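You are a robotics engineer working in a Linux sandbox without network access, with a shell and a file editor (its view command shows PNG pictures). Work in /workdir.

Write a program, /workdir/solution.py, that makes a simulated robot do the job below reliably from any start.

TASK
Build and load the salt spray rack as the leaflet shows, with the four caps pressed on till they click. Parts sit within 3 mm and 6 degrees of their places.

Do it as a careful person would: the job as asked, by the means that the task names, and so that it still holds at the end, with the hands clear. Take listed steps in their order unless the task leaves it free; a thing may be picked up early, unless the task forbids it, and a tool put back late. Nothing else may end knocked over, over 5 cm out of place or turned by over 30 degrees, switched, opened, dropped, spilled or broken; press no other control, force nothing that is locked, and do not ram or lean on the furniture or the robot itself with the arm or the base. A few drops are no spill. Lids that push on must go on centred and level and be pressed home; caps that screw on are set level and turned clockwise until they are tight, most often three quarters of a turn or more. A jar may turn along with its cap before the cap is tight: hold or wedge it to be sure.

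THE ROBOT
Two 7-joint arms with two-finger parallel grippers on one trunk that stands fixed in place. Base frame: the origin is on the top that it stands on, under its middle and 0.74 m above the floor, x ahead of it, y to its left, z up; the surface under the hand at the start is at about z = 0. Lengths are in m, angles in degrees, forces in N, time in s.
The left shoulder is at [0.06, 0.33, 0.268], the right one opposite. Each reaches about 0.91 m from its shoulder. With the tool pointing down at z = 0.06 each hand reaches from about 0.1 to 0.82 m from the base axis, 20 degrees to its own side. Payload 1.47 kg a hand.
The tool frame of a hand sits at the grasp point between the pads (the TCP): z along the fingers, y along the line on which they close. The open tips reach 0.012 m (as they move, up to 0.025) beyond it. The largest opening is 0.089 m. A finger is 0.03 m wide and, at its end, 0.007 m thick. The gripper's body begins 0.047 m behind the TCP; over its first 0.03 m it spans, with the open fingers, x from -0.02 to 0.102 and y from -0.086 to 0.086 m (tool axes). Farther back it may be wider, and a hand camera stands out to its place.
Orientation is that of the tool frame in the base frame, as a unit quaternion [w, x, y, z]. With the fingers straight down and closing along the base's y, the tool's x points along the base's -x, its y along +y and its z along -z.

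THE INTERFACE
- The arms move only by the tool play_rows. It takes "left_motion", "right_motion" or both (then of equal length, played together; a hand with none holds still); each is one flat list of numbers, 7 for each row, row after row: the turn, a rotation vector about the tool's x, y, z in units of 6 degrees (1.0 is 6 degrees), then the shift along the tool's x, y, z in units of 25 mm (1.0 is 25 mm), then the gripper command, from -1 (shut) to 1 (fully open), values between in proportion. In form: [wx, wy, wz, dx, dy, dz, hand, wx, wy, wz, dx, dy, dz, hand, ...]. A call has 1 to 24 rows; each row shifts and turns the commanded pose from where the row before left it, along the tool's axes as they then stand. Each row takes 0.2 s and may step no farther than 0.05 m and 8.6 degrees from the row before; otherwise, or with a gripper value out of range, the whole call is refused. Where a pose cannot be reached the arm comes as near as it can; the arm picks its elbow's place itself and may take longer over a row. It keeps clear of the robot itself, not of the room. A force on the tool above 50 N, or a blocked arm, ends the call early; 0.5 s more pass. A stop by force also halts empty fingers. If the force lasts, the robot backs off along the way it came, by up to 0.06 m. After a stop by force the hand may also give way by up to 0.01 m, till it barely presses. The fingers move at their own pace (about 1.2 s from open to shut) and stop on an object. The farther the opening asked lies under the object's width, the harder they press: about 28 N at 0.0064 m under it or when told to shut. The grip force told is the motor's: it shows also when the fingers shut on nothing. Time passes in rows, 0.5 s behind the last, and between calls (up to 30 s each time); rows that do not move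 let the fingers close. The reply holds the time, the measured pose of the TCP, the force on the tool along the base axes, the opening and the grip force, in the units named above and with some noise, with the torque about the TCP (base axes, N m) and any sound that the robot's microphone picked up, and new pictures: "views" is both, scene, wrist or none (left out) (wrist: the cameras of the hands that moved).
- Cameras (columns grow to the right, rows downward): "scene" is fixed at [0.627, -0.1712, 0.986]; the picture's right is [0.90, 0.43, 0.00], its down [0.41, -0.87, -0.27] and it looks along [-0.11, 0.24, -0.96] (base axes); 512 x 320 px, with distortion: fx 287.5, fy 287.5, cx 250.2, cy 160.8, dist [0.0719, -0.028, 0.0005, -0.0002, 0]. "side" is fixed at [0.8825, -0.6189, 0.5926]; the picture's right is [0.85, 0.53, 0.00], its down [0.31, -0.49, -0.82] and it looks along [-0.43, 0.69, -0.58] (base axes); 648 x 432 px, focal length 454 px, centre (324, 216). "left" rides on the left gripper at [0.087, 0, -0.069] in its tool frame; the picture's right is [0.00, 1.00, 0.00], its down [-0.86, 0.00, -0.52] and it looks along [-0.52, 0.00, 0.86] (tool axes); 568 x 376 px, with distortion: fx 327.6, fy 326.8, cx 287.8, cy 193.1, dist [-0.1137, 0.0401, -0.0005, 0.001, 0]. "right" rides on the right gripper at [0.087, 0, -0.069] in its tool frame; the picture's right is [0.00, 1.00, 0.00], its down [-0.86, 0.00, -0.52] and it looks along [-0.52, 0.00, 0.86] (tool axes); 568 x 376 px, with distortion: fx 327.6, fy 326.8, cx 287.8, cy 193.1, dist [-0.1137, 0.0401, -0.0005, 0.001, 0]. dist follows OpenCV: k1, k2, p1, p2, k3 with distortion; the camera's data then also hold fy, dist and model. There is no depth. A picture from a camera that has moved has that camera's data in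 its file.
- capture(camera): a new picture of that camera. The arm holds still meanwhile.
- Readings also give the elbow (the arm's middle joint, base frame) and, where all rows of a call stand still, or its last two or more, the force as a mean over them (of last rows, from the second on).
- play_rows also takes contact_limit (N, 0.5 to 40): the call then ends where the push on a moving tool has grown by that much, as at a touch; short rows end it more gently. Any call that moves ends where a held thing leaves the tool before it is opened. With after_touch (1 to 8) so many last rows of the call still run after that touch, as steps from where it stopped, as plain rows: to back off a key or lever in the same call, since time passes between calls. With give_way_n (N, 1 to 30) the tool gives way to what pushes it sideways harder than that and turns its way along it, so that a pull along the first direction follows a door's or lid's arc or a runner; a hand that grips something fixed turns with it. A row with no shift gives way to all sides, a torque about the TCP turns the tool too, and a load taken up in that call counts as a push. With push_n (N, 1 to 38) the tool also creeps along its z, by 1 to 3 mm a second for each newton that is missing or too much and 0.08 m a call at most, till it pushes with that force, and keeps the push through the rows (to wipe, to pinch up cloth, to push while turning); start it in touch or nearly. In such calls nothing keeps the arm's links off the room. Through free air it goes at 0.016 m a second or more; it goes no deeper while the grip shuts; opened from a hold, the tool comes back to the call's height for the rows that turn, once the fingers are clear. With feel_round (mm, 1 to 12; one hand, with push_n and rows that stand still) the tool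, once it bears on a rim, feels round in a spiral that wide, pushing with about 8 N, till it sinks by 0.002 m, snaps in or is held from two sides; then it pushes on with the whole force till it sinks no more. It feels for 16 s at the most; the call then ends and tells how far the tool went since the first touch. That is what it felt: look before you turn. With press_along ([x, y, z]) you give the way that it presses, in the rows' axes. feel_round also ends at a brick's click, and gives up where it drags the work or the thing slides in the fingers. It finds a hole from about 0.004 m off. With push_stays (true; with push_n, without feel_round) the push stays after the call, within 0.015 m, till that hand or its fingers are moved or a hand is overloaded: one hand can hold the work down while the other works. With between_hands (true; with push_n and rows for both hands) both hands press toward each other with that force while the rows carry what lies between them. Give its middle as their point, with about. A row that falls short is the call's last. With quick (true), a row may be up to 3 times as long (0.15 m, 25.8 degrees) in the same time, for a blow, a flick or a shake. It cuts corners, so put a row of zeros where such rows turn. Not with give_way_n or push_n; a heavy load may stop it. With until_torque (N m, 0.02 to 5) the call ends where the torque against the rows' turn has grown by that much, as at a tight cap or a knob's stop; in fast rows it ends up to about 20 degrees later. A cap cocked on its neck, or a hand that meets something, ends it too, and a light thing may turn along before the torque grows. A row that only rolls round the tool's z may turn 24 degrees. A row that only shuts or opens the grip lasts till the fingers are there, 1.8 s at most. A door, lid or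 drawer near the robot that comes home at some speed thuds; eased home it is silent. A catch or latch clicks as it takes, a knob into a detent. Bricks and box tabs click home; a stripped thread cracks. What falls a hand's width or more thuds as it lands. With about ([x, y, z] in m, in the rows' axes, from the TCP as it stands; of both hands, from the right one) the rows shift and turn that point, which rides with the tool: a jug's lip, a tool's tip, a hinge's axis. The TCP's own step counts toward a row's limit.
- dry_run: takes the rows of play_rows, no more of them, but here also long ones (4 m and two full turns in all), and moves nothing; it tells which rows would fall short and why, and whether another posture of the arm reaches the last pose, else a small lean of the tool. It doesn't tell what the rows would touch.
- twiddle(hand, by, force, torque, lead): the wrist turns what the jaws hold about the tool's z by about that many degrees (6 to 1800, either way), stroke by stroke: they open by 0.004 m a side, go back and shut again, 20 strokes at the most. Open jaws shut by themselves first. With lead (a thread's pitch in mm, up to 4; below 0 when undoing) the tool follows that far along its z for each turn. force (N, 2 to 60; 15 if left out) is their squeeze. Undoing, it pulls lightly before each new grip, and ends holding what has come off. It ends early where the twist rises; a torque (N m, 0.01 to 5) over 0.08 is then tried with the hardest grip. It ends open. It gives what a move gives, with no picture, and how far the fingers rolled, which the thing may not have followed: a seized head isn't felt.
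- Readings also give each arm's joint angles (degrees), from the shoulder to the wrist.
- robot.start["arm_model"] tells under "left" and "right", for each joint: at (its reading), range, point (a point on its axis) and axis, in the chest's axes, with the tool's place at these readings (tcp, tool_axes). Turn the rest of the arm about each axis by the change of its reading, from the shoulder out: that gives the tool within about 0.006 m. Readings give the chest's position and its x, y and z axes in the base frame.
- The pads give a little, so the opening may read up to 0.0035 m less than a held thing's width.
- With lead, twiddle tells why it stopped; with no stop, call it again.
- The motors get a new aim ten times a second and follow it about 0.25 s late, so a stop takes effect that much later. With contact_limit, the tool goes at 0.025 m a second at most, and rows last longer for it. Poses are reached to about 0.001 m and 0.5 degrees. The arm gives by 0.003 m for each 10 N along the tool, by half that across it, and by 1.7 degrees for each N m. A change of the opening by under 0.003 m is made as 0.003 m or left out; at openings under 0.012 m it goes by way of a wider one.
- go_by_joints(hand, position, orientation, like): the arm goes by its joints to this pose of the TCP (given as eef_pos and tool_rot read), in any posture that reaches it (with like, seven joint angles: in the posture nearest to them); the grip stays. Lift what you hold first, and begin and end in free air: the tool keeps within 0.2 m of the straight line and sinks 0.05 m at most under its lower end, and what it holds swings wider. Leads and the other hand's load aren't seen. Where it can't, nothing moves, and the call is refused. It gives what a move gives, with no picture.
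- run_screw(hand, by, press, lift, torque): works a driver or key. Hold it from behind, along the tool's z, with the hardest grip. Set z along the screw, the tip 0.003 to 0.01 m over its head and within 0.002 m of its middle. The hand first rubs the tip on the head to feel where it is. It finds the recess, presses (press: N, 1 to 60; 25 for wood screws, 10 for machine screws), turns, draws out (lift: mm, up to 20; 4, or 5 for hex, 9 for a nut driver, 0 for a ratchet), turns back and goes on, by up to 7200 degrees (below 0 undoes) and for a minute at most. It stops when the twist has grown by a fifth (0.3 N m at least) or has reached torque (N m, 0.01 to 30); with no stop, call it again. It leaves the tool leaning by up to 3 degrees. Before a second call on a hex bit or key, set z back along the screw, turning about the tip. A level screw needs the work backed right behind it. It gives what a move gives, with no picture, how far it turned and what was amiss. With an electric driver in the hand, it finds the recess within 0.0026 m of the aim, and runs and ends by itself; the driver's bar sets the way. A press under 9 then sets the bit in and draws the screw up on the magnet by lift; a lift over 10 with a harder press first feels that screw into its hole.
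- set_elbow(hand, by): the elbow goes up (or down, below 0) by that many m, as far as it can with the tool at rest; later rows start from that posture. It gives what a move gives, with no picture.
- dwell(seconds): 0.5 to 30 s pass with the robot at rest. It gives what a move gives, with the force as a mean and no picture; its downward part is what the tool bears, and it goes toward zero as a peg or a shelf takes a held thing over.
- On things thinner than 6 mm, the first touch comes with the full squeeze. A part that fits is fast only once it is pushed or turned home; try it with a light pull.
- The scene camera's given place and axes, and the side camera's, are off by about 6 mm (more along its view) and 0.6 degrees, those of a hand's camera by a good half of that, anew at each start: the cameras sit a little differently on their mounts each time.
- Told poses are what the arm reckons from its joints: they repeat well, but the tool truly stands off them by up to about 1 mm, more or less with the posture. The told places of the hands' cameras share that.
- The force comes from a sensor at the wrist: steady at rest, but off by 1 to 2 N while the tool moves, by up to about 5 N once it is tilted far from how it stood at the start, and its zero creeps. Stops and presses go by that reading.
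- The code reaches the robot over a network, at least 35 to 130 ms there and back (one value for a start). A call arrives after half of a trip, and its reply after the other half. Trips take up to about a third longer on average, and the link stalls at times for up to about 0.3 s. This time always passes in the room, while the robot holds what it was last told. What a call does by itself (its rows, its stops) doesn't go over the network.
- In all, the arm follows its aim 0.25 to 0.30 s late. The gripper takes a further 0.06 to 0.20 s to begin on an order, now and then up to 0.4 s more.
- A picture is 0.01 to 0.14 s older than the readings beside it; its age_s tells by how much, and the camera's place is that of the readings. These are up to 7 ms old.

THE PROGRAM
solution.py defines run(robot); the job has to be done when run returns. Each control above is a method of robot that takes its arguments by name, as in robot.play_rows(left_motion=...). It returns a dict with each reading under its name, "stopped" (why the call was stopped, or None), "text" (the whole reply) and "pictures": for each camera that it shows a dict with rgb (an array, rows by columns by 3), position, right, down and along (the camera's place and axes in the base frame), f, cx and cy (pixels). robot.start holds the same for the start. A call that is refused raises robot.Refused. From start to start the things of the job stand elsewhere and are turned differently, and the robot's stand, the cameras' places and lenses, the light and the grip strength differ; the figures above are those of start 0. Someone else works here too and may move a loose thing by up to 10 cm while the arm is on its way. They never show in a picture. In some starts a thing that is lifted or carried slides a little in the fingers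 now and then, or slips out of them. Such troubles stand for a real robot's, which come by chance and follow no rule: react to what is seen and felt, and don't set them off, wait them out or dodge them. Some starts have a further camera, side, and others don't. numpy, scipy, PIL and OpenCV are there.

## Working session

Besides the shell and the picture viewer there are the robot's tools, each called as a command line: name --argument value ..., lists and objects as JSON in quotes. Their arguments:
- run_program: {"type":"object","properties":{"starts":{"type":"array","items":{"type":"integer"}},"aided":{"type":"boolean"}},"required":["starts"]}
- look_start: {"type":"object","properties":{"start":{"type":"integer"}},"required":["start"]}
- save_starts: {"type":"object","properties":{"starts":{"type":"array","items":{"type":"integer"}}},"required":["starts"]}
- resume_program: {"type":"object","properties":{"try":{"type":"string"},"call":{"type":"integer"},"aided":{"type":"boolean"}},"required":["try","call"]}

Start 0 reads:
t: 0.0
left_eef_pos: [0.382, 0.2616, 0.3281]
left_tool_rot: [0.0, 0.0, 1.0, 0.0]
left_ft_force: [0.0, 0.0, 0.0]
left_torque: [0.0, 0.0, 0.0]
left_opening: 0.0888
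left_grasp_force: 0.1
left_joint angles: [34.1, -30.8, -16.6, 127.6, -8.5, 82.2, -159.1]
left_elbow: [-0.02, 0.402, 0.546]
right_eef_pos: [0.4353, -0.1578, 0.2689]
right_tool_rot: [0.0, 0.0, 1.0, -0.001]
right_ft_force: [0.0, 0.0, 0.0]
right_torque: [0.0, 0.0, 0.0]
right_opening: 0.0888
right_grasp_force: 0.0
right_joint angles: [83.1, -20.9, -51.4, 122.6, -17.1, 71.6, -140.8]
right_elbow: [0.0921, -0.4079, 0.5531]
chest position: [-0.0001, -0.0001, 0.2681]
chest axes: [[1.0, 0.0004, 0.0], [-0.0004, 1.0, 0.0], [0.0, 0.0, 1.0]]
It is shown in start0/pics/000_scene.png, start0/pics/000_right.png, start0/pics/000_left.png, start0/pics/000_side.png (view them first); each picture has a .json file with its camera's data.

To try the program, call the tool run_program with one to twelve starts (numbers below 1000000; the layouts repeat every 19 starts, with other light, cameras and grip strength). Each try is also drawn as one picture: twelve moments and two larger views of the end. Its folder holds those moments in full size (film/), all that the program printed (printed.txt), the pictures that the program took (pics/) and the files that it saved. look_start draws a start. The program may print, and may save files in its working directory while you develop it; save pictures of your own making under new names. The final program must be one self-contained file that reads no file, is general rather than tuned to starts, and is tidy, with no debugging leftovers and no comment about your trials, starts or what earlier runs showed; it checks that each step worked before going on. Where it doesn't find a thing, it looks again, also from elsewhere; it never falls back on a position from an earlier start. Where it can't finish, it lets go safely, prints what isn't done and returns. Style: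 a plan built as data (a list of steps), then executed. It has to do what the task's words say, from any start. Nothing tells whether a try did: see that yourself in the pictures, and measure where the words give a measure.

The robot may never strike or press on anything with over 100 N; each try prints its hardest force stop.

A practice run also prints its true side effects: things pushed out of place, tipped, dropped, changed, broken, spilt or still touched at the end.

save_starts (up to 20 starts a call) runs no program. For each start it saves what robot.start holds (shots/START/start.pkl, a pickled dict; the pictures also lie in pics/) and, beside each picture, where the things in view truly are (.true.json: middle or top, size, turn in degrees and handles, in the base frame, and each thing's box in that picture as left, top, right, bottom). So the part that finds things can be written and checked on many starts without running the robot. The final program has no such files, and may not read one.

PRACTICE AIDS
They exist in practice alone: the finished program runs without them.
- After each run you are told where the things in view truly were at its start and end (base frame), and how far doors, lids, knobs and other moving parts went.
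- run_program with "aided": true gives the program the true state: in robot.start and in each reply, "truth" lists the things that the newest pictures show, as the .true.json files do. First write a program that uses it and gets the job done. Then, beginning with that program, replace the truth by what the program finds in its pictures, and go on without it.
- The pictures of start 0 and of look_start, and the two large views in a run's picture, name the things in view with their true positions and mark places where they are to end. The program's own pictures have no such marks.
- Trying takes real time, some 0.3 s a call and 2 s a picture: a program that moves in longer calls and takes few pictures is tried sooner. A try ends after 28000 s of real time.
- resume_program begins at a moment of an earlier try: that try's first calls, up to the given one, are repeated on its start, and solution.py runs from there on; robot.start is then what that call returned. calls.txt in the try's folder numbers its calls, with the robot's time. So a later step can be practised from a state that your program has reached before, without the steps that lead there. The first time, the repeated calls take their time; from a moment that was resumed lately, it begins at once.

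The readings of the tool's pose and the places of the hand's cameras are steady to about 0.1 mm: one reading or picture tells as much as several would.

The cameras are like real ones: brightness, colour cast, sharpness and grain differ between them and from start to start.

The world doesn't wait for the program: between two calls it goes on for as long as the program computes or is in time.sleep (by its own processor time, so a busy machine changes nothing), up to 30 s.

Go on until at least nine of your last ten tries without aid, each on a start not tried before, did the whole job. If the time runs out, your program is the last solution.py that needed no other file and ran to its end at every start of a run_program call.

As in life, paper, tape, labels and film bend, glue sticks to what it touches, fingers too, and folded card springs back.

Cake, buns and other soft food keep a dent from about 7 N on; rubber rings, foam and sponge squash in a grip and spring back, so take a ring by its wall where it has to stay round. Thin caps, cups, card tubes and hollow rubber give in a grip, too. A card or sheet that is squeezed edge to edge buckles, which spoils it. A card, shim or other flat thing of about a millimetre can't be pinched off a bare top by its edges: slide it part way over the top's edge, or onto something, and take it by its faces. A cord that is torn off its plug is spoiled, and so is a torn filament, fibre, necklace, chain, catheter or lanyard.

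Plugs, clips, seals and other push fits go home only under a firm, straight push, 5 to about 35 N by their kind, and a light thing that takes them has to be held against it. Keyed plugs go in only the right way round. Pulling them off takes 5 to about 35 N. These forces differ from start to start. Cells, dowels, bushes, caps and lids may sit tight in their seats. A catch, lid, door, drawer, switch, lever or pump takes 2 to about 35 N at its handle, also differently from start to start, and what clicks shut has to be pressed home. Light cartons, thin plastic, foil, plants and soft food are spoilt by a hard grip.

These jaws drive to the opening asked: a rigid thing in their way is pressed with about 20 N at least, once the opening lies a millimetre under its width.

```bash
cd /workdir; ls -laR . | head -50; cat start0/pics/*.json; nproc; python3 -c "import cv2, scipy, numpy; print(cv2.__version__, scipy.__version__, numpy.__version__)"
```

```text
.:
total 16
drwxr-xr-x  4 agent agent 4096 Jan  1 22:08 .
drwxr-xr-x 22 root  root  4096 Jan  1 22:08 ..
drwxr-xr-x  2 agent agent 4096 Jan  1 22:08 pics
drwxr-xr-x  3 agent agent 4096 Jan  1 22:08 start0

./pics:
total 8
drwxr-xr-x 2 agent agent 4096 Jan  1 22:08 .
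drwxr-xr-x 4 agent agent 4096 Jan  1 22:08 ..

./start0:
total 12
drwxr-xr-x 3 agent agent 4096 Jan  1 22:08 .
drwxr-xr-x 4 agent agent 4096 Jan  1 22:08 ..
drwxr-xr-x 2 agent agent 4096 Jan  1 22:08 pics

./start0/pics:
total 1316
drwxr-xr-x 2 agent agent   4096 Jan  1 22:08 .
drwxr-xr-x 3 agent agent   4096 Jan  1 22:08 ..
-rw-r--r-- 1 agent agent    274 Jan  1  1970 000_left.json
-rw-r--r-- 1 agent agent 276496 Jan  1  1970 000_left.png
-rw-r--r-- 1 agent agent    272 Jan  1  1970 000_right.json
-rw-r--r-- 1 agent agent 294438 Jan  1  1970 000_right.png
-rw-r--r-- 1 agent agent    274 Jan  1  1970 000_scene.json
-rw-r--r-- 1 agent agent 291193 Jan  1  1970 000_scene.png
-rw-r--r-- 1 agent agent    195 Jan  1  1970 000_side.json
-rw-r--r-- 1 agent agent 450861 Jan  1  1970 000_side.png
{"position": [0.2951, 0.2613, 0.3984], "right": [-0.0016, 1.0, -0.0007], "down": [0.8562, 0.0018, 0.5165], "along": [0.5165, 0.0002, -0.8562], "f": 327.6, "cx": 287.8, "cy": 193.1, "fy": 326.8, "dist": [-0.1137, 0.0401, -0.0005, 0.001, 0], "model": "radial", "age_s": 0.028}{"position": [0.3481, -0.1575, 0.3382], "right": [-0.0017, 1.0, -0.0026], "down": [0.856, 0.0028, 0.517], "along": [0.517, -0.0014, -0.856], "f": 327.6, "cx": 287.8, "cy": 193.1, "fy": 326.8, "dist": [-0.1137, 0.0401, -0.0005, 0.001, 0], "model": "radial", "age_s": 0.027}{"position": [0.627, -0.1712, 0.986], "right": [0.9039, 0.4277, 0.0], "down": [0.4124, -0.8715, -0.2653], "along": [-0.1135, 0.2398, -0.9642], "f": 287.5, "cx": 250.2, "cy": 160.8, "fy": 287.5, "dist": [0.0719, -0.028, 0.0005, -0.0002, 0], "model": "radial", "age_s": 0.057}{"position": [0.8825, -0.6189, 0.5926], "right": [0.8461, 0.533, 0.0], "down": [0.3085, -0.4897, -0.8155], "along": [-0.4347, 0.69, -0.5787], "f": 454.0, "cx": 324.0, "cy": 216.0, "age_s":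 0.092}2
4.12.0 1.16.1 2.3.5
```

View /workdir/start0/pics/000_scene.png

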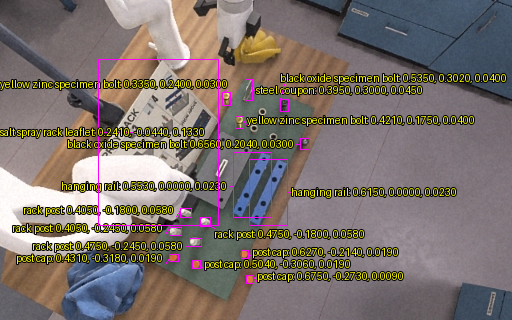

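View /workdir/start0/pics/000_right.png

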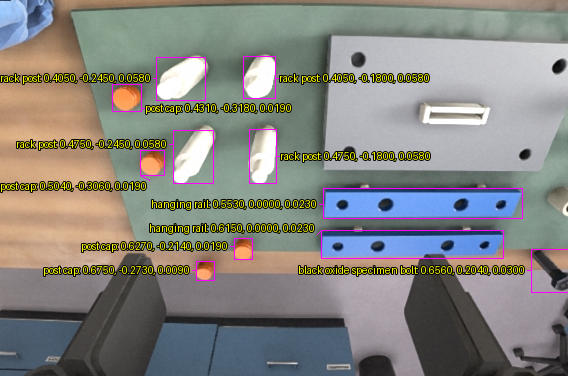

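View /workdir/start0/pics/000_left.png

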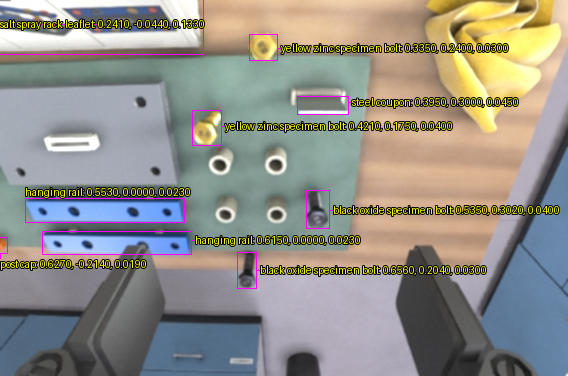

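View /workdir/start0/pics/000_side.png

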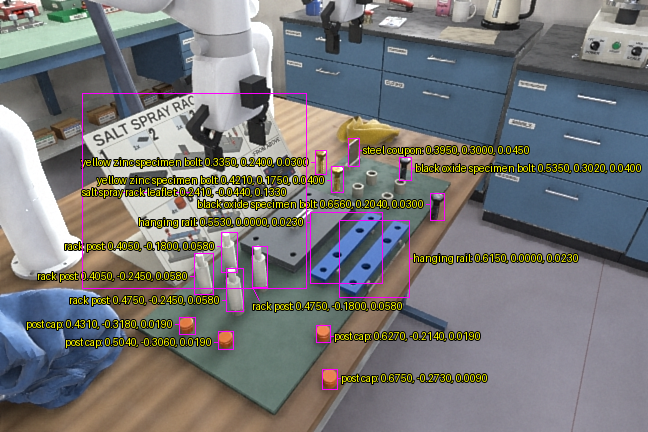

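save_starts --starts '[0,1,2,3,4,5,6,7,8,9,10,11,12,13,14,15,16,17,18]'

```text
shots/0: start.pkl, pics/000_scene.true.json, pics/000_right.true.json, pics/000_left.true.json, pics/000_side.true.json
shots/1: start.pkl, pics/000_scene.true.json, pics/000_right.true.json, pics/000_left.true.json, pics/000_side.true.json
shots/2: start.pkl, pics/000_scene.true.json, pics/000_right.true.json, pics/000_left.true.json, pics/000_side.true.json
shots/3: start.pkl, pics/000_scene.true.json, pics/000_right.true.json, pics/000_left.true.json, pics/000_side.true.json
shots/4: start.pkl, pics/000_scene.true.json, pics/000_right.true.json, pics/000_left.true.json, pics/000_side.true.json
shots/5: start.pkl, pics/000_scene.true.json, pics/000_right.true.json, pics/000_left.true.json, pics/000_side.true.json
shots/6: start.pkl, pics/000_scene.true.json, pics/000_right.true.json, pics/000_left.true.json, pics/000_side.true.json
shots/7: start.pkl, pics/000_scene.true.json, pics/000_right.true.json, pics/000_left.true.json, pics/000_side.true.json
shots/8: start.pkl, pics/000_scene.true.json, pics/000_right.true.json, pics/000_left.true.json, pics/000_side.true.json
shots/9: start.pkl, pics/000_scene.true.json, pics/000_right.true.json, pics/000_left.true.json, pics/000_side.true.json
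shots/10: start.pkl, pics/000_scene.true.json, pics/000_right.true.json, pics/000_left.true.json, pics/000_side.true.json
shots/11: start.pkl, pics/000_scene.true.json, pics/000_right.true.json, pics/000_left.true.json, pics/000_side.true.json
shots/12: start.pkl, pics/000_scene.true.json, pics/000_right.true.json, pics/000_left.true.json, pics/000_side.true.json
shots/13: start.pkl, pics/000_scene.true.json, pics/000_right.true.json, pics/000_left.true.json, pics/000_side.true.json
shots/14: start.pkl, pics/000_scene.true.json, pics/000_right.true.json, pics/000_left.true.json, pics/000_side.true.json
shots/15: start.pkl, pics/000_scene.true.json, pics/000_right.true.json, pics/000_left.true.json, pics/000_side.true.json
shots/16: start.pkl, pics/000_scene.true.json, pics/000_right.true.json, pics/000_left.true.json, pics/000_side.true.json
shots/17: start.pkl, pics/000_scene.true.json, pics/000_right.true.json, pics/000_left.true.json, pics/000_side.true.json
shots/18: start.pkl, pics/000_scene.true.json, pics/000_right.true.json, pics/000_left.true.json, pics/000_side.true.json
```

```bash
cd /workdir; ls shots/0 shots/0/pics; cat shots/0/pics/000_scene.true.json; echo; python3 -c "
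import pickle
d=pickle.load(open('shots/0/start.pkl','rb'))
for k,v in d.items():
    if k=='pictures':
        for c,p in v.items(): print(c,{a:(b if a!='rgb' else b.shape) for a,b in p.items()})
    else: print(k,':',v)
"
```

```text
shots/0:
pics
start.pkl

shots/0/pics:
000_left.json
000_left.png
000_left.true.json
000_right.json
000_right.png
000_right.true.json
000_scene.json
000_scene.png
000_scene.true.json
000_side.json
000_side.png
000_side.true.json
{"time_s": 0.0, "things": [{"name": "steel coupon", "centre": [0.395, 0.3, 0.045], "size": [0.05, 0.003, 0.07], "yaw": 90.0, "tilt": 0, "foot_top_z": [0.01, 0.08], "box": [245, 79, 252, 100]}, {"name": "rack post", "centre": [0.405, -0.18, 0.058], "size": [0.022, 0.022, 0.096], "yaw": 90.0, "tilt": 0, "foot_top_z": [0.01, 0.106], "box": [180, 208, 191, 217]}, {"name": "rack post", "centre": [0.405, -0.245, 0.058], "size": [0.022, 0.022, 0.096], "yaw": 90.0, "tilt": 0, "foot_top_z": [0.01, 0.106], "box": [169, 227, 181, 235]}, {"name": "rack post", "centre": [0.475, -0.18, 0.058], "size": [0.022, 0.022, 0.096], "yaw": 90.0, "tilt": 0, "foot_top_z": [0.01, 0.106], "box": [200, 217, 210, 226]}, {"name": "rack post", "centre": [0.475, -0.245, 0.058], "size": [0.022, 0.022, 0.096], "yaw": 90.0, "tilt": 0, "foot_top_z": [0.01, 0.106], "box": [189, 238, 201, 246]}, {"name": "hanging rail", "centre": [0.553, 0.0, 0.023], "size": [0.23, 0.034, 0.01], "yaw": 90.0, "tilt": 0, "foot_top_z": [0.018, 0.028], "box": [233, 152, 271, 217]}, {"name": "yellow zinc specimen bolt", "centre": [0.421, 0.175, 0.04], "size": [0.024, 0.028, 0.06], "yaw": 109.0, "tilt": 0, "foot_top_z": [0.01, 0.07], "box": [235, 116, 243, 128]}, {"name": "black oxide specimen bolt", "centre": [0.656, 0.204, 0.03], "size": [0.024, 0.028, 0.06], "yaw": -18.0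, "tilt": 0, "foot_top_z": [0.0, 0.06], "box": [300, 138, 309, 149]}, {"name": "hanging rail", "centre": [0.615, 0.0, 0.023], "size": [0.23, 0.034, 0.01], "yaw": 90.0, "tilt": 0, "foot_top_z": [0.018, 0.028], "box": [249, 159, 287, 225]}, {"name": "yellow zinc specimen bolt", "centre": [0.335, 0.24, 0.03], "size": [0.024, 0.028, 0.06], "yaw": -120.0, "tilt": 0, "foot_top_z": [0.0, 0.06], "box": [222, 92, 230, 105]}, {"name": "black oxide specimen bolt", "centre": [0.535, 0.302, 0.04], "size": [0.024, 0.028, 0.06], "yaw": 54.0, "tilt": 0, "foot_top_z": [0.01, 0.07], "box": [280, 99, 288, 111]}, {"name": "post cap", "centre": [0.675, -0.273, 0.009], "size": [0.022, 0.022, 0.017], "yaw": 25.0, "tilt": 0, "foot_top_z": [0.0, 0.017], "box": [246, 275, 253, 283]}, {"name": "post cap", "centre": [0.627, -0.214, 0.019], "size": [0.022, 0.022, 0.017], "yaw": 8.0, "tilt": 0, "foot_top_z": [0.01, 0.027], "box": [241, 250, 248, 258]}, {"name": "post cap", "centre": [0.431, -0.318, 0.019], "size": [0.022, 0.022, 0.017], "yaw": 105.0, "tilt": 0, "foot_top_z": [0.01, 0.027], "box": [169, 254, 178, 261]}, {"name": "post cap", "centre": [0.504, -0.306, 0.019], "size": [0.022, 0.022, 0.017], "yaw": 44.0, "tilt": 0, "foot_top_z": [0.01, 0.027], "box": [192, 260, 200, 268]}, {"name": "salt spray rack leaflet", "centre": [0.241, -0.044, 0.133], "size": [0.42, 0.193, 0.265], "yaw": 89.0, "tilt": 0, "foot_top_z": [0.0, 0.265], "box": [98, 59, 218, 225]}]}
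stopped : None
text : t: 0.0
left_eef_pos: [0.382, 0.2616, 0.3281]
left_tool_rot: [0.0, 0.0, 1.0, 0.0]
left_ft_force: [0.0, 0.0, 0.0]
left_torque: [0.0, 0.0, 0.0]
left_opening: 0.0888
left_grasp_force: 0.1
left_joint angles: [34.1, -30.8, -16.6, 127.6, -8.5, 82.2, -159.1]
left_elbow: [-0.02, 0.402, 0.546]
right_eef_pos: [0.4353, -0.1578, 0.2689]
right_tool_rot: [0.0, 0.0, 1.0, -0.001]
right_ft_force: [0.0, 0.0, 0.0]
right_torque: [0.0, 0.0, 0.0]
right_opening: 0.0888
right_grasp_force: 0.0
right_joint angles: [83.1, -20.9, -51.4, 122.6, -17.1, 71.6, -140.8]
right_elbow: [0.0921, -0.4079, 0.5531]
chest position: [-0.0001, -0.0001, 0.2681]
chest axes: [[1.0, 0.0004, 0.0], [-0.0004, 1.0, 0.0], [0.0, 0.0, 1.0]]
t : 0.0
left_eef_pos : [0.382, 0.2616, 0.3281]
left_tool_rot : [0.0, 0.0, 1.0, 0.0]
left_ft_force : [0.0, 0.0, 0.0]
left_torque : [0.0, 0.0, 0.0]
left_opening : 0.0888
left_grasp_force : 0.1
left_joint angles : [34.1, -30.8, -16.6, 127.6, -8.5, 82.2, -159.1]
left_elbow : [-0.02, 0.402, 0.546]
right_eef_pos : [0.4353, -0.1578, 0.2689]
right_tool_rot : [0.0, 0.0, 1.0, -0.001]
right_ft_force : [0.0, 0.0, 0.0]
right_torque : [0.0, 0.0, 0.0]
right_opening : 0.0888
right_grasp_force : 0.0
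right_joint angles : [83.1, -20.9, -51.4, 122.6, -17.1, 71.6, -140.8]
right_elbow : [0.0921, -0.4079, 0.5531]
chest position : [-0.0001, -0.0001, 0.2681]
chest axes : [[1.0, 0.0004, 0.0], [-0.0004, 1.0, 0.0], [0.0, 0.0, 1.0]]
scene {'position': array([ 0.627 , -0.1712,  0.986 ]), 'right': array([0.9039, 0.4277, 0.    ]), 'down': array([ 0.4124, -0.8715, -0.2653]), 'along': array([-0.1135,  0.2398, -0.9642]), 'f': 287.5, 'cx': 250.2, 'cy': 160.8, 'fy': 287.5, 'dist': array([ 0.0719, -0.028 ,  0.0005, -0.0002,  0.    ]), 'model': 'radial', 'age_s': 0.057, 'rgb': (320, 512, 3)}
right {'position': array([ 0.3481, -0.1575,  0.3382]), 'right': array([-0.0017,  1.    , -0.0026]), 'down': array([0.856 , 0.0028, 0.517 ]), 'along': array([ 0.517 , -0.0014, -0.856 ]), 'f': 327.6, 'cx': 287.8, 'cy': 193.1, 'fy': 326.8, 'dist': array([-0.1137,  0.0401, -0.0005,  0.001 ,  0.    ]), 'model': 'radial', 'age_s': 0.027, 'rgb': (376, 568, 3)}
left {'position': array([0.2951, 0.2613, 0.3984]), 'right': array([-1.6e-03,  1.0e+00, -7.0e-04]), 'down': array([0.8562, 0.0018, 0.5165]), 'along': array([ 5.165e-01,  2.000e-04, -8.562e-01]), 'f': 327.6, 'cx': 287.8, 'cy': 193.1, 'fy': 326.8, 'dist': array([-0.1137,  0.0401, -0.0005,  0.001 ,  0.    ]), 'model': 'radial', 'age_s': 0.028, 'rgb': (376, 568, 3)}
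side {'position': array([ 0.8825, -0.6189,  0.5926]), 'right': array([0.8461, 0.533 , 0.    ]), 'down': array([ 0.3085, -0.4897, -0.8155]), 'along': array([-0.4347,  0.69  , -0.5787]), 'f': 454.0, 'cx': 324.0, 'cy': 216.0, 'age_s': 0.092, 'rgb': (432, 648, 3)}
arm_model : {'left': {'at': [34.05, -30.76, -16.61, 127.6, -8.51, 82.19, -159.14], 'range': [[-175.0, 175.0], [-116.0, 118.0], [-175.0, 175.0], [-3.0, 181.0], [-175.0, 175.0], [-95.0, 178.0], [-175.0, 175.0]], 'point': [[0.06, 0.33, 0.0], [0.06, 0.33, 0.0], [-0.0642, 0.4139, 0.2518], [-0.0199, 0.4021, 0.2775], [0.311, 0.2884, 0.3069], [0.311, 0.2884, 0.3069], [0.3821, 0.2614, 0.2099]], 'axis': [[0.0, 0.0, -1.0], [0.56, 0.8285, 0.0], [0.4237, -0.2864, -0.8593], [0.333, 0.9315, -0.1462], [-0.9259, 0.3524, 0.1359], [0.3557, 0.9346, 0.0004], [-0.0001, -0.0004, 1.0]], 'slides': [False, False, False, False, False, False, False], 'tcp': [0.3821, 0.2615, 0.0601], 'tool_axes': [[-1.0, -0.0004, -0.0001], [-0.0004, 1.0, 0.0004], [0.0001, 0.0004, -1.0]]}, 'right': {'at': [83.13, -20.87, -51.38, 122.56, -17.13, 71.63, -140.81], 'range': [[-175.0, 175.0], [-116.0, 118.0], [-175.0, 175.0], [-3.0, 181.0], [-175.0, 175.0], [-95.0, 178.0], [-175.0, 175.0]], 'point': [[0.06, -0.33, 0.0], [0.06, -0.33, 0.0], [0.0475, -0.4336, 0.2738], [0.0919, -0.4082, 0.2855], [0.3763, -0.2056, 0.2478], [0.3763, -0.2056, 0.2478], [0.4352, -0.1577, 0.1507]], 'axis': [[0.0, 0.0, 1.0], [-0.9928, 0.1197, 0.0], [-0.0426, -0.3537, 0.9344], [-0.5324, 0.7994, 0.2784], [0.7355, 0.5996, -0.3154], [-0.6322, 0.7748, -0.0012], [0.0005, -0.0012, -1.0]], 'slides': [False, False, False, False, False, False, False], 'tcp': [0.4353, -0.1579, 0.0009], 'tool_axes': [[-1.0, -0.0004, -0.0005], [-0.0004, 1.0, -0.0012], [0.0005, -0.0012, -1.0]]}}
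```

```bash
cd /workdir; mkdir -p tmp; python3 -c "
import pickle,cv2,numpy as np
for cam,nm in (('side','side'),('scene','scene')):
  ims=[]
  for s in range(19):
    d=pickle.load(open(f'shots/{s}/start.pkl','rb'))
    p=d['pictures']
    if cam=='side': print(s,list(p), d['left_eef_pos'], d['right_eef_pos'], d['left_tool_rot'], d['right_tool_rot'], p['right']['rgb'].shape, p['right']['f'], p['scene']['rgb'].shape, d['chest position'])
    if cam in p:
        im=cv2.resize(p[cam]['rgb'][:,:,::-1],(512,330)); cv2.putText(im,str(s),(5,25),0,1,(0,0,255),2); ims.append(im)
  for k in range(0,len(ims),9):
    g=ims[k:k+9]
    while len(g)%3: g.append(np.zeros_like(ims[0]))
    cv2.imwrite(f'tmp/{nm}{k//9}.png',np.vstack([np.hstack(g[i:i+3]) for i in range(0,len(g),3)]))
"; ls tmp
```

```text
0 ['scene', 'right', 'left', 'side'] [0.382, 0.2616, 0.3281] [0.4353, -0.1578, 0.2689] [0.0, 0.0, 1.0, 0.0] [0.0, 0.0, 1.0, -0.001] (376, 568, 3) 327.6 (320, 512, 3) [-0.0001, -0.0001, 0.2681]
1 ['scene', 'right', 'left', 'side'] [0.4356, 0.1562, 0.3009] [0.407, -0.2227, 0.331] [0.0, 0.0, 1.0, 0.0] [0.002, 0.0, 1.0, -0.002] (376, 568, 3) 327.6 (320, 512, 3) [-0.0001, 0.0, 0.268]
2 ['scene', 'right', 'left', 'side'] [0.3955, 0.2393, 0.341] [0.3712, -0.1262, 0.321] [-0.001, -0.002, 1.0, -0.001] [0.0, 0.0, 1.0, 0.0] (376, 568, 3) 327.6 (320, 512, 3) [-0.0, 0.0002, 0.268]
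3 ['scene', 'right', 'left', 'side'] [0.3653, 0.1413, 0.3231] [0.4608, -0.2043, 0.2632] [0.0, 0.0, 1.0, 0.0] [0.0, 0.0, 1.0, 0.0] (376, 568, 3) 327.6 (320, 512, 3) [0.0, 0.0001, 0.268]
4 ['scene', 'right', 'left', 'side'] [0.413, 0.2089, 0.2604] [0.4364, -0.1543, 0.2804] [0.0, 0.0, 1.0, 0.0] [0.0, -0.001, 1.0, 0.0] (376, 568, 3) 327.6 (320, 512, 3) [-0.0, -0.0, 0.268]
5 ['scene', 'right', 'left', 'side'] [0.347, 0.1815, 0.3452] [0.3685, -0.1322, 0.3048] [-0.001, -0.001, 1.0, 0.0] [-0.002, 0.002, 1.0, 0.002] (376, 568, 3) 327.6 (320, 512, 3) [-0.0, -0.0001, 0.2679]
6 ['scene', 'right', 'left', 'side'] [0.3508, 0.1739, 0.3505] [0.3661, -0.1363, 0.3045] [0.0, 0.0, 1.0, 0.0] [-0.001, -0.001, 1.0, -0.001] (376, 568, 3) 327.6 (320, 512, 3) [-0.0003, -0.0002, 0.268]
7 ['scene', 'right', 'left', 'side'] [0.4361, 0.1542, 0.2641] [0.4343, -0.1601, 0.2963] [0.0, 0.0, 1.0, 0.0] [0.0, -0.001, 1.0, 0.0] (376, 568, 3) 327.6 (320, 512, 3) [-0.0001, 0.0, 0.2681]
8 ['scene', 'right', 'left', 'side'] [0.4433, 0.134, 0.2742] [0.4287, -0.1753, 0.2665] [0.001, 0.0, 1.0, 0.0] [0.001, -0.001, 1.0, 0.0] (376, 568, 3) 327.6 (320, 512, 3) [0.0001, -0.0002, 0.268]
9 ['scene', 'right', 'left', 'side'] [0.4137, 0.2074, 0.2926] [0.3637, -0.1452, 0.3499] [0.0, -0.001, 1.0, 0.0] [0.0, 0.0, 1.0, 0.0] (376, 568, 3) 327.6 (320, 512, 3) [0.0001, 0.0001, 0.2681]
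10 ['scene', 'right', 'left', 'side'] [0.4416, 0.2702, 0.3411] [0.3755, -0.1103, 0.3492] [0.0, -0.001, 1.0, 0.0] [0.0, 0.0, 1.0, 0.0] (376, 568, 3) 327.6 (320, 512, 3) [0.0, -0.0, 0.2679]
11 ['scene', 'right', 'left', 'side'] [0.4439, 0.1312, 0.2915] [0.4132, -0.2089, 0.2843] [0.0, -0.001, 1.0, 0.0] [0.001, -0.002, 1.0, 0.0] (376, 568, 3) 327.6 (320, 512, 3) [-0.0001, 0.0, 0.268]
12 ['scene', 'right', 'left', 'side'] [0.4928, 0.2445, 0.2543] [0.4088, -0.2174, 0.3013] [0.0, 0.0, 1.0, 0.0] [0.0, -0.001, 1.0, 0.0] (376, 568, 3) 327.6 (320, 512, 3) [0.0001, 0.0, 0.2678]
13 ['scene', 'right', 'left', 'side'] [0.384, 0.0757, 0.3221] [0.375, -0.2715, 0.3625] [0.0, -0.001, 1.0, 0.0] [0.0, 0.0, 1.0, 0.0] (376, 568, 3) 327.6 (320, 512, 3) [0.0002, -0.0001, 0.2682]
14 ['scene', 'right', 'left', 'side'] [0.4221, 0.1899, 0.2771] [0.3532, -0.1697, 0.3371] [0.0, 0.0, 1.0, 0.0] [0.0, 0.0, 1.0, 0.0] (376, 568, 3) 327.6 (320, 512, 3) [0.0002, 0.0, 0.2678]
15 ['scene', 'right', 'left', 'side'] [0.4301, 0.1702, 0.2606] [0.3632, -0.1467, 0.317] [0.0, -0.001, 1.0, 0.0] [0.0, 0.0, 1.0, 0.001] (376, 568, 3) 327.6 (320, 512, 3) [0.0001, 0.0001, 0.2681]
16 ['scene', 'right', 'left', 'side'] [0.3803, 0.0919, 0.3262] [0.4194, -0.1948, 0.2826] [0.0, -0.001, 1.0, 0.0] [0.0, 0.0, 1.0, 0.0] (376, 568, 3) 327.6 (320, 512, 3) [0.0, 0.0, 0.268]
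17 ['scene', 'right', 'left', 'side'] [0.441, 0.1405, 0.285] [0.4332, -0.2363, 0.2701] [0.0, -0.001, 1.0, 0.0] [0.0, -0.001, 1.0, -0.001] (376, 568, 3) 327.6 (320, 512, 3) [-0.0001, -0.0001, 0.268]
18 ['scene', 'right', 'left', 'side'] [0.403, 0.2275, 0.309] [0.3579, -0.1595, 0.3583] [0.001, 0.001, 1.0, -0.001] [0.0, 0.0, 1.0, 0.0] (376, 568, 3) 327.6 (320, 512, 3) [-0.0, -0.0001, 0.2679]
scene0.png
scene1.png
scene2.png
side0.png
side1.png
side2.png
```

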